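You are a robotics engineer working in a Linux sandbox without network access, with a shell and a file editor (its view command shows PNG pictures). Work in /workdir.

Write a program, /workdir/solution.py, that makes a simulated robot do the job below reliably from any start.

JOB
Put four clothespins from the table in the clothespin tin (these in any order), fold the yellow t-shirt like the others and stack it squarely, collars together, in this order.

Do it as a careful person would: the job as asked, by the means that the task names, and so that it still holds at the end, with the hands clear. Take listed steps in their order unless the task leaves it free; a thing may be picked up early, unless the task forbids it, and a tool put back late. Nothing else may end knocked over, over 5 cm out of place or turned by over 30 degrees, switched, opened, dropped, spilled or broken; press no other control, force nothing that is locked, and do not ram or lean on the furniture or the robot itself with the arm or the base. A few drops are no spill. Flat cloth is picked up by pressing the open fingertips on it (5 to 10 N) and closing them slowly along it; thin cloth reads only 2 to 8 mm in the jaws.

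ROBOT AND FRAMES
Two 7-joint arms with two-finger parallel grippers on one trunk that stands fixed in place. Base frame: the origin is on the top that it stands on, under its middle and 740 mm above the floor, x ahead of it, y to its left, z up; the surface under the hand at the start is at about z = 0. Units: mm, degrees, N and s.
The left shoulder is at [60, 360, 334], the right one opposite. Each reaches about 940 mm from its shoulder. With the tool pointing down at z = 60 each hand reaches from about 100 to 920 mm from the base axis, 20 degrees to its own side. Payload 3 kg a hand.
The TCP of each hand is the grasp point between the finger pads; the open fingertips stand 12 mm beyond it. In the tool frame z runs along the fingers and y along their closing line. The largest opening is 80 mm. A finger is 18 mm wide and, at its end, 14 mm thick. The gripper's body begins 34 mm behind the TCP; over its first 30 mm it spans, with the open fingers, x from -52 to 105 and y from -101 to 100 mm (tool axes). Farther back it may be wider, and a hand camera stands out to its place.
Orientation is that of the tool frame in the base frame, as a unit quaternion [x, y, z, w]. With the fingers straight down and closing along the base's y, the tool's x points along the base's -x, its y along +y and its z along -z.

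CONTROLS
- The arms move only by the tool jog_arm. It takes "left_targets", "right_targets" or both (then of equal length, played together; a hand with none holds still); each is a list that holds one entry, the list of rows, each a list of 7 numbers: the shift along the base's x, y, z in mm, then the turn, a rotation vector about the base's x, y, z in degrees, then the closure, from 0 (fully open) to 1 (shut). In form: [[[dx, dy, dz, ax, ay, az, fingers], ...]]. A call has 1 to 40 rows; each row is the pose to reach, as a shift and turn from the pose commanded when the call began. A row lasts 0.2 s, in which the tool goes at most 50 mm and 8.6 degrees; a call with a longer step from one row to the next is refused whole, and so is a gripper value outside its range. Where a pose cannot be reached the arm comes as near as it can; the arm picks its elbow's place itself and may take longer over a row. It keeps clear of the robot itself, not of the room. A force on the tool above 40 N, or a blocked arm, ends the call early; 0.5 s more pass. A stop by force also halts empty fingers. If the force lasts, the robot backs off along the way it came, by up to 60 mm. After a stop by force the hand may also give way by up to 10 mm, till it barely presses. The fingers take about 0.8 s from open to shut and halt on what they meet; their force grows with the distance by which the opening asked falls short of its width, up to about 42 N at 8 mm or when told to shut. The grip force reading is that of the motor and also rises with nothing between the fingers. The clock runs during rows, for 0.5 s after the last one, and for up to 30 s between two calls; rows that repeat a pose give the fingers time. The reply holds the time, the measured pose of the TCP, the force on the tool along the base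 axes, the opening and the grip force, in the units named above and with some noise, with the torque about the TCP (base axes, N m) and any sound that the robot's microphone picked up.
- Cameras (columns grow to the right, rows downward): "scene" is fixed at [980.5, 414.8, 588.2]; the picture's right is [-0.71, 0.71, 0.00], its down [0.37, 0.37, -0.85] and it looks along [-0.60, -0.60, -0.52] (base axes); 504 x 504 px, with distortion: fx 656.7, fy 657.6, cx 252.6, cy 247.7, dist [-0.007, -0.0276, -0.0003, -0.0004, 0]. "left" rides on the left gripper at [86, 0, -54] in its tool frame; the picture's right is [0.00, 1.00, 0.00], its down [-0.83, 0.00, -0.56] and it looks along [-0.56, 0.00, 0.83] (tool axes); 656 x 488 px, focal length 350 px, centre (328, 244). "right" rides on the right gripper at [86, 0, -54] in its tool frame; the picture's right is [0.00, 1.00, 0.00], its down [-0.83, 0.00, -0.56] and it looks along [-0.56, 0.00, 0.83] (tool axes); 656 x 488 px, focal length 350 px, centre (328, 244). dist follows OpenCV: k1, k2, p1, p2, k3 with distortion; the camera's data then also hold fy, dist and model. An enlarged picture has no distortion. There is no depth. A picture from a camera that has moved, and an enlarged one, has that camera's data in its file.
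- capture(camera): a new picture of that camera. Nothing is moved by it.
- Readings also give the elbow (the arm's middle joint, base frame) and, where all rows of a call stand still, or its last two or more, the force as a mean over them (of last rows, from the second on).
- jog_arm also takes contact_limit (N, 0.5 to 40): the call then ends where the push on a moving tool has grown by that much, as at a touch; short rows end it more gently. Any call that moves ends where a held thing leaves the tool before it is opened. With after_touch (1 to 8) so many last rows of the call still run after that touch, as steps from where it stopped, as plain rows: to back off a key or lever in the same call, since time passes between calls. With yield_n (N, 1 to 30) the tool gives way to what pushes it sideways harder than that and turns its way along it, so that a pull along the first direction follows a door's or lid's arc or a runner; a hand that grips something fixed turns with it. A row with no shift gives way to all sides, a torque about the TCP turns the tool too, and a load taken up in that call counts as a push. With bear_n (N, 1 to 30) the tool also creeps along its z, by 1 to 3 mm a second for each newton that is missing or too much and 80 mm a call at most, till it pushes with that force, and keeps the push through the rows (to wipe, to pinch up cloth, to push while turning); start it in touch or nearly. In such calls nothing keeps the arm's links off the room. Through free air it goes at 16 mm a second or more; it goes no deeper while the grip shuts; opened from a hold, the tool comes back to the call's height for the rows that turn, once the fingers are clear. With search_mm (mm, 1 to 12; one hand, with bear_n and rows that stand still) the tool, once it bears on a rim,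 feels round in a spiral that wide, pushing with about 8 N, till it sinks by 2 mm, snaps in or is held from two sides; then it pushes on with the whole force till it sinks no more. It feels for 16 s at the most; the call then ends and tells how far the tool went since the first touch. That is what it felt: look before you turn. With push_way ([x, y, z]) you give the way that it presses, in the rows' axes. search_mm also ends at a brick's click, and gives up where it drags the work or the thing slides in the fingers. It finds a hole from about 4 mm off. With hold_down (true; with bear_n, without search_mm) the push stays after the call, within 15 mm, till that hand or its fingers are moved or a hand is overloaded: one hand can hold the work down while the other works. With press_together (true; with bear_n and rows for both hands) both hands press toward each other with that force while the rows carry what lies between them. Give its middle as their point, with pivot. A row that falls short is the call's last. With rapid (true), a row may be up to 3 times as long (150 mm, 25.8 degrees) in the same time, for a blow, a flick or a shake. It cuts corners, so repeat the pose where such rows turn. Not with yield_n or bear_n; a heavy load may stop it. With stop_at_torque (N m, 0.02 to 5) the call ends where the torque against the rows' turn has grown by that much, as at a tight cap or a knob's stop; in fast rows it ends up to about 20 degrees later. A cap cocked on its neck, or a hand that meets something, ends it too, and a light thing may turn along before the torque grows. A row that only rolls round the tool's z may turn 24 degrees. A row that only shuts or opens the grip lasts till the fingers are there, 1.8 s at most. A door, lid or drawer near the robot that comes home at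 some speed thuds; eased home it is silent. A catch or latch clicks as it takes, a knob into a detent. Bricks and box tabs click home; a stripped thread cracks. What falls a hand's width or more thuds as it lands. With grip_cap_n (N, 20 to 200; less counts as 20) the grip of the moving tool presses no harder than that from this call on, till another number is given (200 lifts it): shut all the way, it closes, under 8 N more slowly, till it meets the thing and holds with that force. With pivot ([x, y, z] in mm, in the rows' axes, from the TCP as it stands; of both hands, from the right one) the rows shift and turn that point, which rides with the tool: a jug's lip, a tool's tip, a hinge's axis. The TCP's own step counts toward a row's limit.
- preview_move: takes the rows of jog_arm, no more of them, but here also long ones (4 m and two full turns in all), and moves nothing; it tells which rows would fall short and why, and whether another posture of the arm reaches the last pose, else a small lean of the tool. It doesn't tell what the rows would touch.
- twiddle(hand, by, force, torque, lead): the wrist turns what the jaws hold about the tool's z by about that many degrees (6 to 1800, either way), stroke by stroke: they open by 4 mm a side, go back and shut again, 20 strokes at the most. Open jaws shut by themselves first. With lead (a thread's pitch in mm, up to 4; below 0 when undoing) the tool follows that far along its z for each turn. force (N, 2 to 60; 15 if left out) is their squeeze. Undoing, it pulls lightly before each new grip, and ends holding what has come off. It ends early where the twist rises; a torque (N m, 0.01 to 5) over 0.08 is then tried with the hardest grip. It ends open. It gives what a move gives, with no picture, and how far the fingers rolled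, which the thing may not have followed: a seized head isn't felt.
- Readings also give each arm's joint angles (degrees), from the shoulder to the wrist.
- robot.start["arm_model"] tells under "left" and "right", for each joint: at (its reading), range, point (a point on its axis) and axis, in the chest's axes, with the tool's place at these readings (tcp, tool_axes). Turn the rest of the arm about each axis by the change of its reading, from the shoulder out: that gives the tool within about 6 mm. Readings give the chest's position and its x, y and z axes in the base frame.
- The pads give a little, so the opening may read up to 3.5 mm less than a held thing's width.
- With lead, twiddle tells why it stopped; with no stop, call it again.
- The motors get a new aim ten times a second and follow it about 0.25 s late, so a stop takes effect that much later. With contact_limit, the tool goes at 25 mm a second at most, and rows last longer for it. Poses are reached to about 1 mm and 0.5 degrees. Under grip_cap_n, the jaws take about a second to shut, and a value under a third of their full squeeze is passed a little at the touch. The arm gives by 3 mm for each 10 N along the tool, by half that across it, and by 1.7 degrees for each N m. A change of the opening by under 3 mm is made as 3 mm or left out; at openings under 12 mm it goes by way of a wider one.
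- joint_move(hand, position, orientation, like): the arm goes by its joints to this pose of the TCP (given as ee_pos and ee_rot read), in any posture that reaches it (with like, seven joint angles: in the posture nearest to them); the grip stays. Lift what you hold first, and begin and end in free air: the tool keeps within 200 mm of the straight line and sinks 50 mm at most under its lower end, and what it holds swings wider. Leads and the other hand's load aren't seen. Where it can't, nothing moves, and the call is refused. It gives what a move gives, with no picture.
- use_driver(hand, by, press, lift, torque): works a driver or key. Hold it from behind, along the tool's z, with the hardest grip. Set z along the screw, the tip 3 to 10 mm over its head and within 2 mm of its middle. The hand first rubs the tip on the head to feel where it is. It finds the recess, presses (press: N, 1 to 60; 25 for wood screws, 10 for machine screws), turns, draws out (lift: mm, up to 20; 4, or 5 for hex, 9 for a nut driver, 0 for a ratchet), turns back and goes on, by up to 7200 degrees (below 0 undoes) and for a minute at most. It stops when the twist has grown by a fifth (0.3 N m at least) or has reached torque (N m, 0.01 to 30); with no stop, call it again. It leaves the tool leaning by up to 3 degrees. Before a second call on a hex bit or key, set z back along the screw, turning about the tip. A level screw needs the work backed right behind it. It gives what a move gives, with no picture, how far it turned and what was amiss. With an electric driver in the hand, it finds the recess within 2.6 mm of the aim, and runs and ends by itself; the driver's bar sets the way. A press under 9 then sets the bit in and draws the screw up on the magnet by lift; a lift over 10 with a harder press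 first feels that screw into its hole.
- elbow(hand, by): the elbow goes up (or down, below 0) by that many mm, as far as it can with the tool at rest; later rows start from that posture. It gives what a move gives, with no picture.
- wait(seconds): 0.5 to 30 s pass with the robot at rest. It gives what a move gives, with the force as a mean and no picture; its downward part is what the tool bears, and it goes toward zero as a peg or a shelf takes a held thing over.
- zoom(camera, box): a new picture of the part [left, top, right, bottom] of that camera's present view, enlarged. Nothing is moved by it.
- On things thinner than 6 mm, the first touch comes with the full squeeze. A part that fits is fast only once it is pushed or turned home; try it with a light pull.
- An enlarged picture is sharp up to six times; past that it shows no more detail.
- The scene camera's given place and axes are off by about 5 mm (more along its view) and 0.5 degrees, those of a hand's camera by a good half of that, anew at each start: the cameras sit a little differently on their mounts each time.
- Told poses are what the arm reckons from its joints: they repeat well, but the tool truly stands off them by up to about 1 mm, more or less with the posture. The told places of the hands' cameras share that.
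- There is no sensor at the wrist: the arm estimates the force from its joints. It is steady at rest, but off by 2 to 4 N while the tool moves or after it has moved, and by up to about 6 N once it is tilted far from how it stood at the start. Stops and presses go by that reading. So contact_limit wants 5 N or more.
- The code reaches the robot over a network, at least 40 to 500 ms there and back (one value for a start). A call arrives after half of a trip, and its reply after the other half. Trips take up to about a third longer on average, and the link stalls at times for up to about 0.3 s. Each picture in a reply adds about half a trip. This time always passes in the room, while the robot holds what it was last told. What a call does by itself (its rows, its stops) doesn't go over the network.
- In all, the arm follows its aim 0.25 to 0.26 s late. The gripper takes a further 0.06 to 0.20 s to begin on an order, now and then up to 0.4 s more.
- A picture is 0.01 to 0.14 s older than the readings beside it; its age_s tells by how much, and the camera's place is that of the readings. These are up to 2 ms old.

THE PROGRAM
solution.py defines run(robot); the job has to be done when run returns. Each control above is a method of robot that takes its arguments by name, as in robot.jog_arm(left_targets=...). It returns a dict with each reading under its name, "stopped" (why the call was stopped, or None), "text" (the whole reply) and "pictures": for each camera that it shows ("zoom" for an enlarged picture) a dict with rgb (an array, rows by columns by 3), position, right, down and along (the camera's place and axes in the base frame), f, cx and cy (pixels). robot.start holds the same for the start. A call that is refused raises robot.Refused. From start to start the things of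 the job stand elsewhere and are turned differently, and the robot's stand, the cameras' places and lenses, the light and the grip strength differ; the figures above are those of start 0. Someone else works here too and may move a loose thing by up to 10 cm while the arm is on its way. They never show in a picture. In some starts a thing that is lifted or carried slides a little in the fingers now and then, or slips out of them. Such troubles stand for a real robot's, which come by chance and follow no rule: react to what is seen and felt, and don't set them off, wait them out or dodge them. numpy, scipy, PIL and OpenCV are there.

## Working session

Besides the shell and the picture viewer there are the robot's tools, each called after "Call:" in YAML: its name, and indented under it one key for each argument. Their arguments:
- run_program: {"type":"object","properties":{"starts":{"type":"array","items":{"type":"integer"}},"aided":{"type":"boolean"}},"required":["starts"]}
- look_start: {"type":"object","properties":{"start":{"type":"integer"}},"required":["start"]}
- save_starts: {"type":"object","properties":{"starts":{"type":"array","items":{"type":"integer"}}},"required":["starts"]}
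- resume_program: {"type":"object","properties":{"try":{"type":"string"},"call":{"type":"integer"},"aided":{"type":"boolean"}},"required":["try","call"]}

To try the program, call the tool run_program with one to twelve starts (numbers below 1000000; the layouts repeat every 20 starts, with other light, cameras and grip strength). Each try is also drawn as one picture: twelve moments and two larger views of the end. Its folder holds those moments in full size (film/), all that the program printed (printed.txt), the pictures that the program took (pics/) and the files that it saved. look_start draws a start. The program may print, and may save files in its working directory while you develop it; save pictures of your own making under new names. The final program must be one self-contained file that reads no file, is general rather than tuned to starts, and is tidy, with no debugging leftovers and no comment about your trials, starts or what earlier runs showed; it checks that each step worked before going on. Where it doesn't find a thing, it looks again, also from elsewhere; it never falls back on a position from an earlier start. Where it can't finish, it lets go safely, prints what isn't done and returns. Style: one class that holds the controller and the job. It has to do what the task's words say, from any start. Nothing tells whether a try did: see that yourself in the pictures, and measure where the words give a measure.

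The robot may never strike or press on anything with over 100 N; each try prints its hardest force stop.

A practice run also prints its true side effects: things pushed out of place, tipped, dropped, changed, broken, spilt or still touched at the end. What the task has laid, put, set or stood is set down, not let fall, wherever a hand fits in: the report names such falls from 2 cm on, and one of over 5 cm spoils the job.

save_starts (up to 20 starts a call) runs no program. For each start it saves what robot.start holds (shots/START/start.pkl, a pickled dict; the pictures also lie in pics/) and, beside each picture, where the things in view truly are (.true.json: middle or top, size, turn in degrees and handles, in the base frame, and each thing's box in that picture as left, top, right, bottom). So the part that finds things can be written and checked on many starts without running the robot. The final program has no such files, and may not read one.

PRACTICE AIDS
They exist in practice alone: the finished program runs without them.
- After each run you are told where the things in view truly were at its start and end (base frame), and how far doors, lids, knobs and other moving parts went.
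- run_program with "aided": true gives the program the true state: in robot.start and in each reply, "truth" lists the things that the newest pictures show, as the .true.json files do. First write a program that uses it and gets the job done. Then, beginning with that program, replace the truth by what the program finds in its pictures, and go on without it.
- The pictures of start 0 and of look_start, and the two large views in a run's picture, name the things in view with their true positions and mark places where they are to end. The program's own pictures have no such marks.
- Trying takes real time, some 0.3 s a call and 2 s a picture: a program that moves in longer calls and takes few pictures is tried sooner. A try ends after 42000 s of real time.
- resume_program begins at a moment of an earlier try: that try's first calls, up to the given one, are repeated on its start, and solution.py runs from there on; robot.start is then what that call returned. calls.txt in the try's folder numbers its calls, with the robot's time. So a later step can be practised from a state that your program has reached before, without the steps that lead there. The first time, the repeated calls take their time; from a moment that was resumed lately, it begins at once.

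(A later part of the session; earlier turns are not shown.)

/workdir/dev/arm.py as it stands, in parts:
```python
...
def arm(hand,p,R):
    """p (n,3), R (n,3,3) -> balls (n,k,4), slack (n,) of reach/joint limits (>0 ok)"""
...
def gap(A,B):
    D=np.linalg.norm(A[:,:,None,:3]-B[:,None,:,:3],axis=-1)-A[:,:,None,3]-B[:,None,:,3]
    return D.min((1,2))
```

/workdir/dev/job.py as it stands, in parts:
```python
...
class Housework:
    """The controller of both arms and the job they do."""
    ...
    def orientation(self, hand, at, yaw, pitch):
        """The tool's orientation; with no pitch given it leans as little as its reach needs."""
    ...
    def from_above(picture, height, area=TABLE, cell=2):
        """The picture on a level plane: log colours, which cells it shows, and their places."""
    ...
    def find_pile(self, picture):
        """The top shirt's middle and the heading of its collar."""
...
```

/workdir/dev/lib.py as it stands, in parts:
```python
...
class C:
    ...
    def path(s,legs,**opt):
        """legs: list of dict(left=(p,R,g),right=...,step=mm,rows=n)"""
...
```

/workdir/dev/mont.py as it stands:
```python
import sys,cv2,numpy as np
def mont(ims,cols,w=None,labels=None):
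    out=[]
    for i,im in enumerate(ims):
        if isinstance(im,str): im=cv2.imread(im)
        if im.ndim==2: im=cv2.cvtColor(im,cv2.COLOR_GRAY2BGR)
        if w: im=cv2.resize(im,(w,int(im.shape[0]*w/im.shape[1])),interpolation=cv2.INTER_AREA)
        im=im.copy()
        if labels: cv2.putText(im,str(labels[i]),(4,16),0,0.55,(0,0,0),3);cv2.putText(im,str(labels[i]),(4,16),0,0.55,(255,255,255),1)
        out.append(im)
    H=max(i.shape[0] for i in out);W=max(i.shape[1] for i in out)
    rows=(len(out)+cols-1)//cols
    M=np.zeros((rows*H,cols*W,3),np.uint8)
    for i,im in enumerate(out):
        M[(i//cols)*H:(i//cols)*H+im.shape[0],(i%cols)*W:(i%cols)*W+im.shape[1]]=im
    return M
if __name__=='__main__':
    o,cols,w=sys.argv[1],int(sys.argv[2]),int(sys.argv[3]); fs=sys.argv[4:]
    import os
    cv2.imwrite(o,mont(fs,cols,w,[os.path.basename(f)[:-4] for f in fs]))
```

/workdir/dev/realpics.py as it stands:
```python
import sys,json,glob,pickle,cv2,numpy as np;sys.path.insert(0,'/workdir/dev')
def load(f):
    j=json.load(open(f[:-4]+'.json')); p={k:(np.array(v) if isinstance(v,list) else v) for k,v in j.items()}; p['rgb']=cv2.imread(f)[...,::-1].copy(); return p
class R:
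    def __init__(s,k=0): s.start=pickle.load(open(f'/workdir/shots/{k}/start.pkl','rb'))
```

View /tmp/a.png

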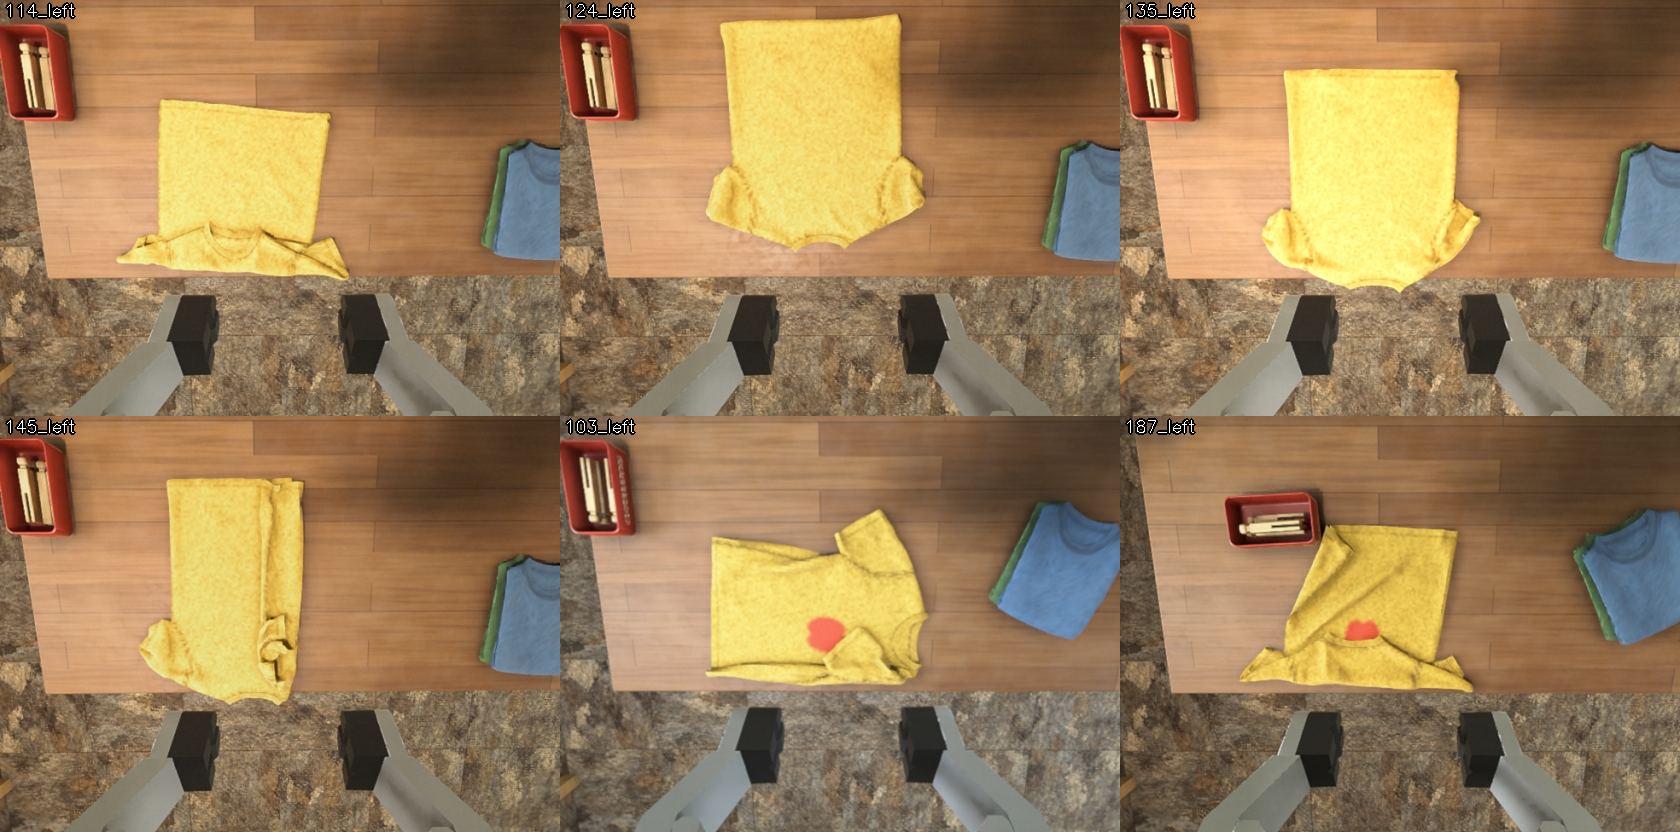

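```bash
cd /workdir; cat > /tmp/p1.py <<'E'
import sys;sys.path.insert(0,'/workdir/dev')
from realpics import *
from job import *
from mont import mont
H=Housework(R(0)); ims=[];names=[]
for f in ['008_start0/pics/067_left','008_start5/pics/081_left','008_start1/pics/154_left','008_start3/pics/078_left']:
    p=load(f'/workdir/runs/{f}.png'); c,seen,g=H.from_above(p,38,(200,740,50,780))
    d=c[...,2]-c[...,0]; ims+=[p['rgb'][...,::-1].copy(),cv2.cvtColor(np.uint8(np.clip(d*120+128,0,255)*seen),cv2.COLOR_GRAY2BGR),cv2.cvtColor(np.uint8(np.clip((c[...,2]-c[...,1])*200+128,0,255)*seen),cv2.COLOR_GRAY2BGR)];names+=[f[4:],'b-r','b-g']
    print(f,H.find_pile(p))
cv2.imwrite('/tmp/a.png',mont(ims,3,450,names))
E
rm -f /tmp/a.png; python3 /tmp/p1.py; grep -n "pile" runs/008_start*/printed.txt | cut -c1-200 | head; python3 - <<'E'
import json
for t in json.load(open('/workdir/shots/0/pics/000_scene.true.json'))['things']: print(t)
E
```

```text
008_start0/pics/067_left None
008_start5/pics/081_left (array([480., 490.]), np.float64(210.0))
008_start1/pics/154_left None
008_start3/pics/078_left None
runs/008_start0/printed.txt:53:#51 pile_look jog_arm real8 t=94.8 8r  L[566. 500. 396.] w80.0 F[ 1. -1.  2.] j[  0.  10. -15.  94.  -3.  99. -15.] R[ 390. -391.  290.] w23.5 F[ 1.  2. -1.] j[-18. -38.
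runs/008_start0/printed.txt:54:#52 pile_look capture real3 own [[499, 208, 2], [512, 151, 2], [503, 71, 1], [435, 207, 1]] neck [492.0, 132.0, 54.0] open 0.18 {'centre': [491.0, 170.0, 34.0], 'corners
runs/008_start0/printed.txt:55:pile None
runs/008_start1/printed.txt:128:#125 pile_look jog_arm real14 t=232.8 8r  L[566. 500. 396.] w80.0 F[-2.  1.  0.] j[  4.  10. -18.  94.  -3.  99. -15.] R[ 390. -390.  290.] w26.7 F[ 1. -1.  1.] j[-44. 
runs/008_start1/printed.txt:129:#126 pile_look capture real2 own [[432, 173, 2], [489, 173, 1], [530, 79, 1], [442, 255, 5]] neck [592.0, 168.0, 2.0] open 0.21 {'centre': [501.0, 173.0, 34.0], 'corner
runs/008_start1/printed.txt:130:pile None
runs/008_start3/printed.txt:61:#59 pile_look jog_arm real8 t=109.7 8r  L[566. 499. 396.] w79.9 F[-0. -2. -0.] j[  4.  10. -19.  94.  -3. 100. -15.] R[ 390. -389.  290.] w23.7 F[-2. -1. -0.] j[ -7. -37
runs/008_start3/printed.txt:62:#60 pile_look capture real3 own [[558, 167, 2], [501, 167, 1], [460, 261, 1], [548, 85, 5]] neck [398.0, 172.0, 2.0] open 0.21 {'centre': [489.0, 167.0, 34.0], 'corners'
runs/008_start3/printed.txt:63:pile None
runs/008_start5/printed.txt:65:#63 pile_look jog_arm real11 t=109.6 8r  L[567. 500. 396.] w79.9 F[-1.  0. -0.] j[ -5.  10.  -9.  94.  -4.  99. -14.] R[ 390. -390.  290.] w23.6 F[ 1. -2. -2.] j[-31. -4
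{'name': 'clothespin', 'centre': [655.0, -132.0, 8.0], 'size': [106.0, 16.0, 16.0], 'yaw': 17.0, 'tilt': 0, 'foot_top_z': [0.0, 16.0], 'box': [87, 358, 148, 421]}
{'name': 'clothespin', 'centre': [638.0, -238.0, 8.0], 'size': [106.0, 16.0, 16.0], 'yaw': -6.0, 'tilt': 0, 'foot_top_z': [0.0, 16.0], 'box': [46, 322, 121, 365]}
{'name': 'clothespin', 'centre': [636.0, -195.0, 8.0], 'size': [106.0, 16.0, 16.0], 'yaw': 4.0, 'tilt': 0, 'foot_top_z': [0.0, 16.0], 'box': [68, 332, 137, 384]}
{'name': 'clothespin', 'centre': [468.0, -126.0, 8.0], 'size': [106.0, 16.0, 16.0], 'yaw': 98.0, 'tilt': 0, 'foot_top_z': [0.0, 16.0], 'box': [201, 305, 264, 344]}
{'name': 'yellow t-shirt', 'centre': [491.0, 170.0, 34.0], 'corners': [[595.0, 155.0, 2.0], [500.0, 271.0, 10.0], [397.0, 178.0, 61.0], [499.0, 68.0, 12.0]], 'top_z': 112.0, 'own_corners': [[499.0, 208.0, 2.0], [512.0, 151.0, 2.0], [503.0, 71.0, 1.0], [435.0, 207.0, 1.0]], 'lies_open': 0.18, 'neck': [492.0, 132.0, 54.0], 'box': [303, 363, 483, 508]}
{'name': 'clothespin tin', 'centre': [392.0, -165.0, 25.0], 'size': [150.0, 85.0, 50.0], 'yaw': 89.0, 'tilt': 0, 'foot_top_z': [0.0, 50.0], 'box': [199, 241, 303, 324]}
{'name': 'folded blue t-shirt', 'centre': [486.0, 478.0, 31.0], 'size': [189.0, 229.0, 21.0], 'yaw': 67.0, 'tilt': 0, 'foot_top_z': [21.0, 42.0]}
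{'name': 'folded green t-shirt', 'centre': [477.0, 474.0, 10.0], 'size': [189.0, 229.0, 21.0], 'yaw': 65.0, 'tilt': 0, 'foot_top_z': [-2.0, 22.0]}
```

View /tmp/a.png

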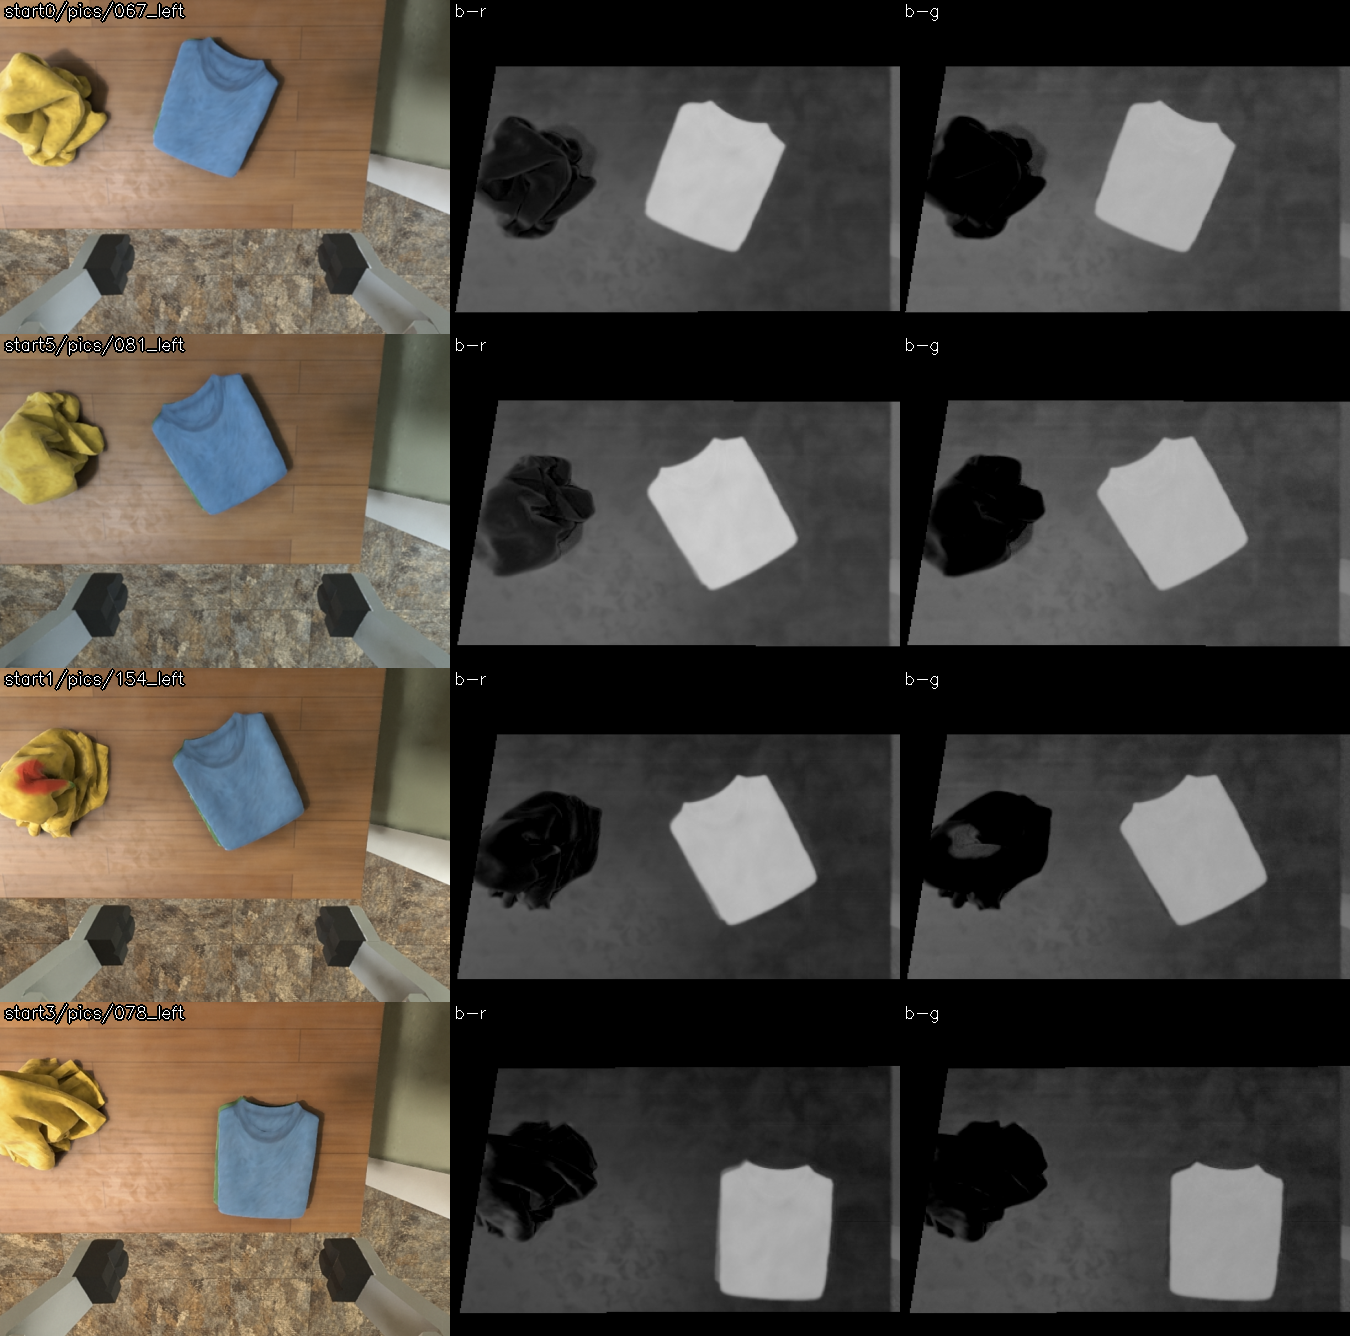

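```bash
cd /workdir; cat > /tmp/p2.py <<'E'
import sys;sys.path.insert(0,'/workdir/dev')
from realpics import *
from job import *
from arm import arm,gap
H=Housework(R(0))
def M(h,at,yaw,pitch): return arm(h,np.array([at],float),H.orientation(h,at,yaw,pitch).as_matrix()[None])
def ev(L,Rr,yl,yr,pl=0,pr=0,z=20):
    a=M('left',(*L,z),yl,pl);b=M('right',(*Rr,z),yr,pr); return gap(a[0],b[0])[0],a[1][0],b[1][0]
for y in (-220,-170,-100,0,100,170):
  for xs in ((430,690),(370,680),(290,600)):
    s=f'y {y} x {xs}: '
    for nm,L,Rr in (('Lfar',(xs[1],y),(xs[0],y)),('Lnear',(xs[0],y),(xs[1],y))):
        hd=0 if nm=='Lfar' else 180
        s+=f' {nm} out '+'%4.0f %4.0f %4.0f'%ev(L,Rr,hd-180,hd)+' |side '+'%4.0f %4.0f %4.0f'%ev(L,Rr,-90,90)
    print(s)
E
python3 /tmp/p2.py; grep -n "meet\|fell short\|Traceback\|Error" runs/008_start*/printed.txt | cut -c1-420
```

```text
y -220 x (430, 690):  Lfar out   45  -71   92 |side   44  -71   92 Lnear out   -9   96   98 |side   -9   96  138
y -220 x (370, 680):  Lfar out   84  -63   59 |side   84  -63   59 Lnear out   31  126   98 |side   31  126  147
y -220 x (290, 600):  Lfar out   98   -7   -5 |side   94   -7   -5 Lnear out   54  131  104 |side   54  159  143
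y -170 x (430, 690):  Lfar out   37  -38   99 |side   37  -38   99 Lnear out   -5  137  110 |side   -5  137  125
y -170 x (370, 680):  Lfar out   76  -30   80 |side   76  -30   80 Lnear out   36  157  111 |side   36  163  135
y -170 x (290, 600):  Lfar out   94   28   21 |side   94   28   21 Lnear out   58  136  118 |side   58  150  148
y -100 x (430, 690):  Lfar out   28    5  110 |side   28    5  110 Lnear out    3  154  102 |side    3  154  102
y -100 x (370, 680):  Lfar out   69   13   95 |side   69   13   95 Lnear out   44  142  111 |side   44  142  111
y -100 x (290, 600):  Lfar out   87   75   65 |side   87   75   65 Lnear out   65  129  137 |side   65  129  158
y 0 x (430, 690):  Lfar out   16   59  130 |side   16   59  130 Lnear out   16  130   59 |side   16  130   59
y 0 x (370, 680):  Lfar out   58   67  117 |side   58   67  117 Lnear out   58  117   67 |side   58  117   67
y 0 x (290, 600):  Lfar out   76  134  102 |side   76  134  102 Lnear out   76  102  134 |side   76  102  134
y 100 x (430, 690):  Lfar out    3  102  154 |side    3  102  154 Lnear out   28  110    5 |side   28  110    5
y 100 x (370, 680):  Lfar out   44  111  142 |side   44  111  142 Lnear out   69   95   13 |side   69   95   13
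y 100 x (290, 600):  Lfar out   65  137  129 |side   65  158  129 Lnear out   87   65   75 |side   87   65   75
y 170 x (430, 690):  Lfar out   -5  110  137 |side   -5  125  137 Lnear out   37   99  -38 |side   37   99  -38
y 170 x (370, 680):  Lfar out   36  111  157 |side   36  135  163 Lnear out   76   80  -30 |side   76   80  -30
y 170 x (290, 600):  Lfar out   58  118  136 |side   58  148  150 Lnear out   94   21   28 |side   94   21   28
runs/008_start0/printed.txt:86:#80 pinch jog_arm real18 t=191.4 17r  L[480. -70. 244.] w37.0 F[-0.  2.  2.] j[ 20.  19.  26. 107.  -2.  62.  42.] R[ 580. -251.  153.] w37.1 F[0. 1. 0.] j[-51.  29.  63. 129. -38.  44. -98.]  left hand out of reach, approached as far as the arm can: row 10 (row 10: the arm would meet the other arm; short by 22.0 mm and 1.0 degrees)
runs/008_start0/printed.txt:87:Traceback (most recent call last):
runs/008_start0/printed.txt:112:    raise RuntimeError('a move fell short: %s' % self.now['stopped'])
runs/008_start0/printed.txt:113:RuntimeError: a move fell short: None
runs/008_start1/printed.txt:16:Clothespins: a move fell short: stopped in row 1 (right hand): the force on the tool passed its limit at 40 N (the readings are from after the stop); the commanded pose is now the measured one
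runs/008_start1/printed.txt:167:Traceback (most recent call last):
runs/008_start1/printed.txt:182:    raise RuntimeError('a move fell short: %s' % self.now['stopped'])
runs/008_start1/printed.txt:183:RuntimeError: a move fell short: stopped in row 25 (right hand): the force on the tool passed its limit at 54 N (the readings are from after the stop); the commanded pose is now the measured one
runs/008_start3/printed.txt:130:#118 overview jog_arm real11 t=325.9 15r  L[379. -23. 172.] w40.0 F[-0. -1. -1.] j[ 29.   8.  20. 135.   1.  40.  48.] R[597. -57. 147.] w40.5 F[-1. -2.  0.] j[-30.  56.  70. 108. -60.  64. -91.]  left hand out of reach, approached as far as the arm can: row 3 (row 3: the arm would meet the other arm; short by 21.0 mm and 1.0 degrees)
runs/008_start3/printed.txt:131:Traceback (most recent call last):
runs/008_start3/printed.txt:151:    raise RuntimeError('a move fell short: %s' % self.now['stopped'])
runs/008_start3/printed.txt:152:RuntimeError: a move fell short: None
runs/008_start5/printed.txt:99:#93 pinch jog_arm real23 t=197.6 17r  L[474. -68. 244.] w37.4 F[-1.  2.  1.] j[ 16.  19.  31. 108.  -4.  61.  47.] R[ 576. -237.  153.] w36.7 F[ 0. -1.  0.] j[-58.  42.  73. 127. -54.  53. -90.]  left hand out of reach, approached as far as the arm can: row 10 (row 10: the arm would meet the other arm; short by 23.0 mm and 1.0 degrees)
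runs/008_start5/printed.txt:100:Traceback (most recent call last):
runs/008_start5/printed.txt:125:    raise RuntimeError('a move fell short: %s' % self.now['stopped'])
runs/008_start5/printed.txt:126:RuntimeError: a move fell short: None
```

```bash
cd /workdir; sed -n 1,135p runs/008_start1/printed.txt | cut -c1-190 | sed -n 1,12p;  sed -n 1,135p runs/008_start1/printed.txt | cut -c1-190 | sed -n 56,128p
```

```text
#1 survey_pins jog_arm real12 t=3.0 8r  L[391. 391. 291.] w80.0 F[-2.  0. -1.] j[ 11. -38. -16. 159. -12.  58. -56.] R[ 571. -150.  416.] w80.0 F[ 2. -0.  1.] j[ 11.  14.  10.  86.   6. 103.
#2 survey_pins capture real2 own [[432, 173, 2], [489, 173, 1], [530, 79, 1], [442, 255, 5]] neck [592.0, 168.0, 2.0] open 0.21 {'centre': [501.0, 173.0, 34.0], 'corners': [[602.0, 149.0, 2.
#3 take_pin jog_arm real14 t=6.4 8r  R[600. -67. 106.] w29.9 F[-0. -0.  1.] j[ 22.  30.   7. 113.  -6.  38.  44.]  
#4 take_pin capture real2 own [[432, 173, 2], [489, 173, 1], [530, 79, 1], [442, 255, 5]] neck [592.0, 168.0, 2.0] open 0.21 {'centre': [501.0, 173.0, 34.0], 'corners': [[602.0, 149.0, 2.0],
#5 take_pin jog_arm real7 t=7.6 2r  R[607. -67.  33.] w29.9 F[ 1. -1.  1.] j[ 22.  39.   6. 110.  -7.  31.  43.]  
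#6 take_pin jog_arm real7 t=8.8 1r {'contact_limit': 8} R[606. -66.  18.] w29.9 F[ 1. -2.  0.] j[ 22.  41.   6. 109.  -8.  30.  43.]  
#7 take_pin jog_arm real9 t=10.0 1r {'grip_cap_n': 200} R[606. -66.  19.] w15.6 F[ 1. -1.  0.] j[ 22.  41.   6. 109.  -8.  30.  43.]  
#8 put_pin jog_arm real32 t=13.7 15r  R[ 393. -156.   94.] w15.6 F[ 1. -0.  1.] j[ -2.   5.  31. 158.  -9.  17. -55.]  
#9 put_pin capture real3 own [[432, 173, 2], [489, 173, 1], [530, 79, 1], [442, 255, 5]] neck [592.0, 168.0, 2.0] open 0.21 {'centre': [501.0, 173.0, 34.0], 'corners': [[602.0, 149.0, 2.0], 
#10 survey_pins jog_arm real26 t=17.8 12r  L[389. 390. 290.] w80.0 F[-0.  0. -1.] j[ 11. -38. -16. 160. -12.  58. -56.] R[ 571. -150.  416.] w15.6 F[1. 1. 1.] j[ -3.  16.  26.  85.   3. 103.
#11 survey_pins capture real2 own [[432, 173, 2], [489, 173, 1], [530, 79, 1], [442, 255, 5]] neck [592.0, 168.0, 2.0] open 0.21 {'centre': [501.0, 173.0, 34.0], 'corners': [[602.0, 149.0, 2
#12 put_pin jog_arm real25 t=21.9 12r  R[ 394. -155.  130.] w15.6 F[ 1. -0.  0.] j[  1.  -3.  31. 158.   4.  24. -64.]  
#55 put_pin capture real2 own [[432, 173, 2], [489, 173, 1], [530, 79, 1], [442, 255, 5]] neck [592.0, 168.0, 2.0] open 0.21 {'centre': [501.0, 173.0, 34.0], 'corners': [[602.0, 149.0, 2.0],
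#56 survey_pins jog_arm real16 t=91.4 12r  L[390. 390. 290.] w80.0 F[-2. -1. -1.] j[ 11. -38. -16. 160. -12.  58. -56.] R[ 573. -150.  416.] w15.6 F[ 2. -0. -0.] j[-24.  22.  53.  85.  -5. 1
#57 survey_pins capture real1 own [[432, 173, 2], [489, 173, 1], [530, 79, 1], [442, 255, 5]] neck [592.0, 168.0, 2.0] open 0.21 {'centre': [501.0, 173.0, 34.0], 'corners': [[602.0, 149.0, 2
#58 put_pin jog_arm real17 t=95.1 12r  R[ 402. -155.  130.] w15.6 F[ 0. -0.  2.] j[-32.  -2.  64. 156.   5.  25. -67.]  stops so far: 1, the hardest at 40 N
#59 put_pin jog_arm real6 t=96.2 2r  R[ 404. -155.   70.] w15.6 F[ 0. -1. -0.] j[-19.  16.  42. 153. -35.  18. -38.]  stops so far: 1, the hardest at 40 N
#60 put_pin jog_arm real8 t=97.8 1r {'contact_limit': 6} R[ 404. -156.   54.] w15.6 F[ 1. -0.  2.] j[-14.  19.  36. 152. -41.  16. -33.] stopped in row 1 (right hand): the force on the tool 
#61 put_pin jog_arm real6 t=99.0 2r  R[ 403. -156.   99.] w23.7 F[2. 0. 0.] j[-28.   9.  54. 156. -21.  21. -48.]  stops so far: 1, the hardest at 40 N
#62 survey_pins jog_arm real12 t=102.1 12r  L[390. 390. 290.] w80.0 F[-2. -1. -1.] j[ 11. -38. -16. 160. -12.  58. -56.] R[ 572. -150.  416.] w23.7 F[ 1. -0.  0.] j[-25.  22.  54.  85.  -6. 
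#63 survey_pins capture real2 own [[432, 173, 2], [489, 173, 1], [530, 79, 1], [442, 255, 5]] neck [592.0, 168.0, 2.0] open 0.21 {'centre': [501.0, 173.0, 34.0], 'corners': [[602.0, 149.0, 2
#64 survey_pins jog_arm real11 t=105.3 3r  L[389. 390. 290.] w80.0 F[-1. -1. -1.] j[ 11. -38. -16. 160. -12.  58. -56.] R[616. -60. 456.] w23.7 F[2. 0. 0.] j[  4.  45.  48.  41. -17. 122.  4
#65 survey_pins capture real1 own [[432, 173, 2], [489, 173, 1], [530, 79, 1], [442, 255, 5]] neck [592.0, 168.0, 2.0] open 0.21 {'centre': [501.0, 173.0, 34.0], 'corners': [[602.0, 149.0, 2
#66 take_pin jog_arm real16 t=109.7 12r  R[ 326. -231.  104.] w29.7 F[ 0. -1. -0.] j[-17. -14.  55. 173.  37.  19. -87.]  stops so far: 1, the hardest at 40 N
#67 take_pin capture real2 own [[432, 173, 2], [489, 173, 1], [530, 79, 1], [442, 255, 5]] neck [592.0, 168.0, 2.0] open 0.21 {'centre': [501.0, 173.0, 34.0], 'corners': [[602.0, 149.0, 2.0]
#68 survey_pins jog_arm real14 t=113.3 12r  L[390. 390. 290.] w80.0 F[-1. -0. -1.] j[ 11. -38. -16. 160. -12.  58. -56.] R[617. -60. 456.] w29.7 F[ 2. -0.  0.] j[  3.  46.  50.  41. -18. 122
#69 survey_pins capture real1 own [[432, 173, 2], [489, 173, 1], [530, 79, 1], [442, 255, 5]] neck [592.0, 168.0, 2.0] open 0.21 {'centre': [501.0, 173.0, 34.0], 'corners': [[602.0, 149.0, 2
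#70 take_pin jog_arm real21 t=117.3 12r  R[ 324. -230.  105.] w29.7 F[ 1. -0.  1.] j[-18. -15.  56. 173.  40.  20. -89.]  stops so far: 1, the hardest at 40 N
#71 take_pin capture real2 own [[432, 173, 2], [489, 173, 1], [530, 79, 1], [442, 255, 5]] neck [592.0, 168.0, 2.0] open 0.21 {'centre': [501.0, 173.0, 34.0], 'corners': [[602.0, 149.0, 2.0]
#72 survey_pins jog_arm real18 t=121.1 12r  L[390. 390. 290.] w80.0 F[-3. -0. -0.] j[ 11. -38. -16. 160. -12.  58. -56.] R[617. -60. 456.] w29.7 F[ 2. -0.  0.] j[  3.  46.  50.  41. -19. 123
#73 survey_pins capture real2 own [[432, 173, 2], [489, 173, 1], [530, 79, 1], [442, 255, 5]] neck [592.0, 168.0, 2.0] open 0.21 {'centre': [501.0, 173.0, 34.0], 'corners': [[602.0, 149.0, 2
#74 take_pin jog_arm real16 t=125.6 12r  R[ 324. -227.  106.] w29.7 F[1. 0. 0.] j[-20. -16.  60. 172.  42.  21. -89.]  stops so far: 1, the hardest at 40 N
#75 take_pin capture real3 own [[432, 173, 2], [489, 173, 1], [530, 79, 1], [442, 255, 5]] neck [592.0, 168.0, 2.0] open 0.21 {'centre': [501.0, 173.0, 34.0], 'corners': [[602.0, 149.0, 2.0]
#76 survey_pins jog_arm real20 t=130.0 12r  L[390. 391. 290.] w80.0 F[-2. -0.  0.] j[ 11. -38. -16. 160. -12.  58. -56.] R[617. -60. 455.] w29.7 F[2. 0. 1.] j[-134.  -48.  123.   38.   48.  
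#77 survey_pins capture real2 own [[432, 173, 2], [489, 173, 1], [530, 79, 1], [442, 255, 5]] neck [592.0, 168.0, 2.0] open 0.21 {'centre': [501.0, 173.0, 34.0], 'corners': [[602.0, 149.0, 2
#78 take_pin jog_arm real21 t=134.4 12r  R[ 325. -230.  105.] w29.7 F[1. 0. 1.] j[-20. -15.  59. 172.  40.  20. -92.]  stops so far: 1, the hardest at 40 N
#79 take_pin capture real2 own [[432, 173, 2], [489, 173, 1], [530, 79, 1], [442, 255, 5]] neck [592.0, 168.0, 2.0] open 0.21 {'centre': [501.0, 173.0, 34.0], 'corners': [[602.0, 149.0, 2.0]
#80 survey_pins jog_arm real10 t=138.1 12r  L[390. 390. 290.] w80.0 F[-1.  0. -1.] j[ 11. -38. -16. 160. -12.  58. -56.] R[617. -60. 456.] w29.7 F[2. 1. 0.] j[-134.  -48.  122.   38.   48.  
#81 survey_pins capture real1 own [[432, 173, 2], [489, 173, 1], [530, 79, 1], [442, 255, 5]] neck [592.0, 168.0, 2.0] open 0.21 {'centre': [501.0, 173.0, 34.0], 'corners': [[602.0, 149.0, 2
#82 take_pin jog_arm real9 t=142.3 12r  R[ 328. -234.  105.] w29.7 F[1. 0. 0.] j[-22. -16.  60. 172.  40.  20. -90.]  stops so far: 1, the hardest at 40 N
#83 take_pin capture real2 own [[432, 173, 2], [489, 173, 1], [530, 79, 1], [442, 255, 5]] neck [592.0, 168.0, 2.0] open 0.21 {'centre': [501.0, 173.0, 34.0], 'corners': [[602.0, 149.0, 2.0]
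#84 survey_pins jog_arm real19 t=145.9 12r  L[390. 390. 290.] w80.0 F[-1.  1. -1.] j[ 11. -38. -16. 160. -12.  58. -56.] R[617. -60. 456.] w29.7 F[2. 1. 1.] j[-134.  -48.  123.   38.   47.  
#85 survey_pins capture real2 own [[432, 173, 2], [489, 173, 1], [530, 79, 1], [442, 255, 5]] neck [592.0, 168.0, 2.0] open 0.21 {'centre': [501.0, 173.0, 34.0], 'corners': [[602.0, 149.0, 2
#86 take_pin jog_arm real19 t=150.6 12r  R[ 326. -231.  105.] w29.7 F[ 2. -1.  0.] j[-99.  20. 110. 171. -51.  24. -32.]  stops so far: 1, the hardest at 40 N
#87 take_pin capture real3 own [[432, 173, 2], [489, 173, 1], [530, 79, 1], [442, 255, 5]] neck [592.0, 168.0, 2.0] open 0.21 {'centre': [501.0, 173.0, 34.0], 'corners': [[602.0, 149.0, 2.0]
#88 survey_pins jog_arm real19 t=154.2 12r  L[390. 390. 290.] w80.0 F[-1.  1. -1.] j[ 11. -38. -16. 160. -12.  58. -56.] R[616. -60. 455.] w29.7 F[ 2.  1. -0.] j[-133.  -47.  123.   40.   46
#89 survey_pins capture real2 own [[432, 173, 2], [489, 173, 1], [530, 79, 1], [442, 255, 5]] neck [592.0, 168.0, 2.0] open 0.21 {'centre': [501.0, 173.0, 34.0], 'corners': [[602.0, 149.0, 2
#90 take_pin jog_arm real22 t=158.7 12r  R[ 326. -232.  105.] w29.7 F[ 0.  0. -0.] j[-100.   20.  111.  171.  -51.   24.  -29.]  stops so far: 1, the hardest at 40 N
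#91 take_pin capture real2 own [[432, 173, 2], [489, 173, 1], [530, 79, 1], [442, 255, 5]] neck [592.0, 168.0, 2.0] open 0.21 {'centre': [501.0, 173.0, 34.0], 'corners': [[602.0, 149.0, 2.0]
#92 survey_pins jog_arm real19 t=162.1 12r  L[390. 390. 290.] w80.0 F[-1.  2. -0.] j[ 11. -38. -16. 160. -12.  58. -56.] R[617. -58. 455.] w29.7 F[ 1.  1. -0.] j[-134.  -48.  124.   38.   47
#93 survey_pins capture real2 own [[432, 173, 2], [489, 173, 1], [530, 79, 1], [442, 255, 5]] neck [592.0, 168.0, 2.0] open 0.21 {'centre': [501.0, 173.0, 34.0], 'corners': [[602.0, 149.0, 2
#94 take_pin jog_arm real19 t=166.4 12r  R[ 329. -234.  106.] w29.7 F[ 1. -1.  1.] j[-99.  21. 109. 171. -51.  26. -33.]  stops so far: 1, the hardest at 40 N
#95 take_pin capture real1 own [[432, 173, 2], [489, 173, 1], [530, 79, 1], [442, 255, 5]] neck [592.0, 168.0, 2.0] open 0.21 {'centre': [501.0, 173.0, 34.0], 'corners': [[602.0, 149.0, 2.0]
#96 survey_pins jog_arm real13 t=170.7 12r  L[390. 390. 290.] w80.0 F[-1.  1. -1.] j[ 11. -38. -16. 160. -12.  58. -56.] R[617. -60. 457.] w29.7 F[ 2.  1. -0.] j[-135.  -48.  124.   37.   47
#97 survey_pins capture real2 own [[432, 173, 2], [489, 173, 1], [530, 79, 1], [442, 255, 5]] neck [592.0, 168.0, 2.0] open 0.21 {'centre': [501.0, 173.0, 34.0], 'corners': [[602.0, 149.0, 2
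#98 take_pin jog_arm real19 t=176.0 12r  R[ 327. -229.  104.] w29.7 F[ 1. -1.  0.] j[-99.  19. 109. 171. -51.  24. -28.]  stops so far: 1, the hardest at 40 N
#99 take_pin capture real2 own [[432, 173, 2], [489, 173, 1], [530, 79, 1], [442, 255, 5]] neck [592.0, 168.0, 2.0] open 0.21 {'centre': [501.0, 173.0, 34.0], 'corners': [[602.0, 149.0, 2.0]
#100 survey_pins jog_arm real18 t=179.6 12r  L[390. 390. 290.] w80.0 F[-2.  1.  0.] j[ 11. -38. -16. 160. -12.  58. -56.] R[616. -60. 455.] w29.7 F[2. 0. 1.] j[-133.  -48.  123.   39.   46. 
#101 survey_pins capture real2 own [[432, 173, 2], [489, 173, 1], [530, 79, 1], [442, 255, 5]] neck [592.0, 168.0, 2.0] open 0.21 {'centre': [501.0, 173.0, 34.0], 'corners': [[602.0, 149.0, 
#102 take_pin jog_arm real22 t=184.0 12r  R[ 327. -232.  105.] w29.7 F[2. 0. 1.] j[-99.  20. 109. 171. -51.  25. -28.]  stops so far: 1, the hardest at 40 N
#103 take_pin capture real2 own [[432, 173, 2], [489, 173, 1], [530, 79, 1], [442, 255, 5]] neck [592.0, 168.0, 2.0] open 0.21 {'centre': [501.0, 173.0, 34.0], 'corners': [[602.0, 149.0, 2.0
#104 survey_pins jog_arm real18 t=187.6 12r  L[390. 390. 290.] w80.0 F[-2.  0. -0.] j[ 11. -38. -16. 160. -12.  58. -56.] R[616. -60. 454.] w29.7 F[1. 1. 0.] j[-134.  -48.  123.   39.   47. 
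#105 survey_pins capture real2 own [[432, 173, 2], [489, 173, 1], [530, 79, 1], [442, 255, 5]] neck [592.0, 168.0, 2.0] open 0.21 {'centre': [501.0, 173.0, 34.0], 'corners': [[602.0, 149.0, 
#106 take_pin jog_arm real23 t=192.7 12r  R[ 324. -230.  107.] w29.7 F[ 1. -0. -1.] j[ -37.  -38.   84.  169.   71.   40. -108.]  stops so far: 1, the hardest at 40 N
#107 take_pin capture real2 own [[432, 173, 2], [489, 173, 1], [530, 79, 1], [442, 255, 5]] neck [592.0, 168.0, 2.0] open 0.21 {'centre': [501.0, 173.0, 34.0], 'corners': [[602.0, 149.0, 2.0
filled False
#108 slide_tin jog_arm real19 t=197.8 21r  R[ 429. -175.  110.] w26.7 F[ 1. -0.  1.] j[-62. -56.  97. 147.  76.  58.  56.]  stops so far: 1, the hardest at 40 N
#109 slide_tin jog_arm real6 t=198.8 2r  R[ 434. -172.   68.] w26.7 F[ 1. -0.  1.] j[-67. -58. 106. 145.  82.  55.  62.]  stops so far: 1, the hardest at 40 N
#110 slide_tin jog_arm real9 t=199.9 1r {'contact_limit': 8} R[ 434. -172.   64.] w26.7 F[-0.  1.  2.] j[-68. -58. 106. 144.  82.  55.  62.] stopped in row 1 (right hand): the force on the t
#111 slide_tin jog_arm real19 t=203.2 13r  R[ 457. -310.  246.] w26.7 F[1. 1. 1.] j[-79. -30.  80. 133.  27.  81. -18.]  stops so far: 1, the hardest at 40 N
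#112 slide_tin capture real3 own [[432, 173, 2], [489, 173, 1], [530, 79, 1], [442, 255, 5]] neck [592.0, 168.0, 2.0] open 0.21 {'centre': [501.0, 173.0, 34.0], 'corners': [[602.0, 149.0, 2.
#113 slide_tin jog_arm real18 t=207.0 13r  R[ 433. -184.   68.] w26.7 F[-0. -1.  1.] j[-68. -58. 106. 146.  82.  55.  61.]  stops so far: 1, the hardest at 40 N
#114 slide_tin jog_arm real10 t=208.3 1r {'contact_limit': 8} R[ 434. -185.   64.] w26.7 F[ 0. -1.  4.] j[-69. -58. 106. 145.  82.  55.  60.] stopped in row 1 (right hand): the force on the 
#115 slide_tin jog_arm real21 t=212.3 13r  R[ 455. -309.  245.] w26.7 F[ 2.  0. -0.] j[-77. -30.  79. 134.  28.  81. -18.]  stops so far: 1, the hardest at 40 N
#116 slide_tin capture real2 own [[432, 173, 2], [489, 173, 1], [530, 79, 1], [442, 255, 5]] neck [592.0, 168.0, 2.0] open 0.21 {'centre': [501.0, 173.0, 34.0], 'corners': [[602.0, 149.0, 2.
#117 slide_tin jog_arm real19 t=216.2 13r  R[ 434. -184.   68.] w26.7 F[2. 0. 0.] j[-68. -57. 106. 146.  82.  55.  60.]  stops so far: 1, the hardest at 40 N
#118 slide_tin jog_arm real10 t=217.3 1r {'contact_limit': 8} R[ 434. -184.   64.] w26.7 F[ 2. -0.  2.] j[-69. -58. 106. 145.  83.  55.  60.] stopped in row 1 (right hand): the force on the 
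#119 slide_tin jog_arm real16 t=220.5 13r  R[ 457. -311.  246.] w26.7 F[2. 0. 0.] j[-78. -30.  79. 134.  28.  80. -18.]  stops so far: 1, the hardest at 40 N
#120 slide_tin capture real2 own [[432, 173, 2], [489, 173, 1], [530, 79, 1], [442, 255, 5]] neck [592.0, 168.0, 2.0] open 0.21 {'centre': [501.0, 173.0, 34.0], 'corners': [[602.0, 149.0, 2.
#121 slide_tin jog_arm real15 t=225.0 13r  R[ 434. -182.   69.] w26.7 F[1. 0. 1.] j[-68. -57. 106. 146.  82.  55.  60.]  stops so far: 1, the hardest at 40 N
#122 slide_tin jog_arm real6 t=226.1 1r {'contact_limit': 8} R[ 434. -182.   64.] w26.7 F[ 1. -0.  3.] j[-69. -58. 106. 145.  82.  55.  60.] stopped in row 1 (right hand): the force on the t
#123 slide_tin jog_arm real19 t=230.1 13r  R[ 456. -309.  245.] w26.7 F[ 2.  0. -1.] j[-78. -30.  79. 134.  28.  81. -18.]  stops so far: 1, the hardest at 40 N
#124 slide_tin capture real3 own [[432, 173, 2], [489, 173, 1], [530, 79, 1], [442, 255, 5]] neck [592.0, 168.0, 2.0] open 0.21 {'centre': [501.0, 173.0, 34.0], 'corners': [[602.0, 149.0, 2.
parked False (array([ 392., -154.]), np.float64(93.0)) (array([ 392., -166.]), np.float64(93.0))
#125 pile_look jog_arm real14 t=232.8 8r  L[566. 500. 396.] w80.0 F[-2.  1.  0.] j[  4.  10. -18.  94.  -3.  99. -15.] R[ 390. -390.  290.] w26.7 F[ 1. -1.  1.] j[-44. -46.  38. 158.  30.  6
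```

```bash
cd /workdir; ls runs/008_start1/pics | grep png | tr '\n' ' '; rm -f /tmp/a.png; f=$(ls runs/008_start1/pics/*_right.png | sed -n '2p;4p;5p;17p;18p;19p;20p'; ls runs/008_start1/pics/*_right.png | tail -6 | head -2); python3 dev/mont.py /tmp/a.png 3 560 $f; cat runs/007_start24/printed.txt | cut -c1-600; ls runs/007_start24/pics
```

```text
000_left.png 000_right.png 000_scene.png 002_right.png 005_right.png 011_right.png 013_right.png 027_right.png 029_right.png 035_right.png 038_right.png 046_right.png 052_right.png 054_right.png 062_right.png 068_right.png 070_right.png 078_right.png 080_right.png 083_right.png 085_right.png 088_right.png 090_right.png 093_right.png 095_right.png 098_right.png 100_right.png 103_right.png 105_right.png 108_right.png 110_right.png 113_right.png 115_right.png 117_right.png 120_right.png 122_right.png 124_right.png 127_right.png 129_right.png 132_right.png 138_right.png 142_right.png 147_right.png 152_right.png 154_left.png 157_left.png 161_right.png 167_left.png 176_left.png 177_zoom.png 187_left.png #1 survey_pins jog_arm real12 t=3.0 8r  L[391. 390. 290.] w80.1 F[ 1. -0.  0.] j[ 13. -38. -18. 159. -13.  58. -54.] R[ 572. -151.  416.] w80.1 F[-4.  1.  1.] j[  9.  14.  12.  85.   6. 103.  21.]  
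#2 survey_pins capture real1 own [[558, 167, 2], [501, 167, 1], [460, 261, 1], [548, 85, 5]] neck [398.0, 172.0, 2.0] open 0.21 {'centre': [489.0, 167.0, 34.0], 'corners': [[596.0, 147.0, 13.0], [499.0, 276.0, 9.0], [388.0, 191.0, 2.0], [564.0, 64.0, 6.0]], 'top_z': 120.0}
pins [(array([ 574., -102.]), np.float64(156.0)), (array([ 478., -148.]), np.float64(100.0)), (array([ 660., -170.]), np.float64(0.0)), (array([ 618., -248.]), np.float64(28.0)), (array([518.,  92.]), np.float64(4.0))] tin (array([ 392., -228.]), np.float64(85.0))
#3 overview jog_arm real21 t=7.4 9r  L[536.  70. 507.] w80.1 F[ 2.  1. -0.] j[ 23.  18.   5.  67.  11. 116.  31.] R[ 389. -389.  290.] w80.1 F[-2. -0.  2.] j[  1. -38.  -6. 160.  -5.  57. -61.]  
#4 overview capture real2 own [[558, 167, 2], [501, 167, 1], [460, 261, 1], [548, 85, 5]] neck [398.0, 172.0, 2.0] open 0.21 {'centre': [489.0, 167.0, 34.0], 'corners': [[596.0, 147.0, 13.0], [499.0, 276.0, 9.0], [388.0, 191.0, 2.0], [564.0, 64.0, 6.0]], 'top_z': 120.0}
pile None
shirt [486. 169.] 30592 612
000_left.json
000_left.png
000_right.json
000_right.png
000_scene.json
000_scene.png
002_right.json
002_right.png
005_left.json
005_left.png
```

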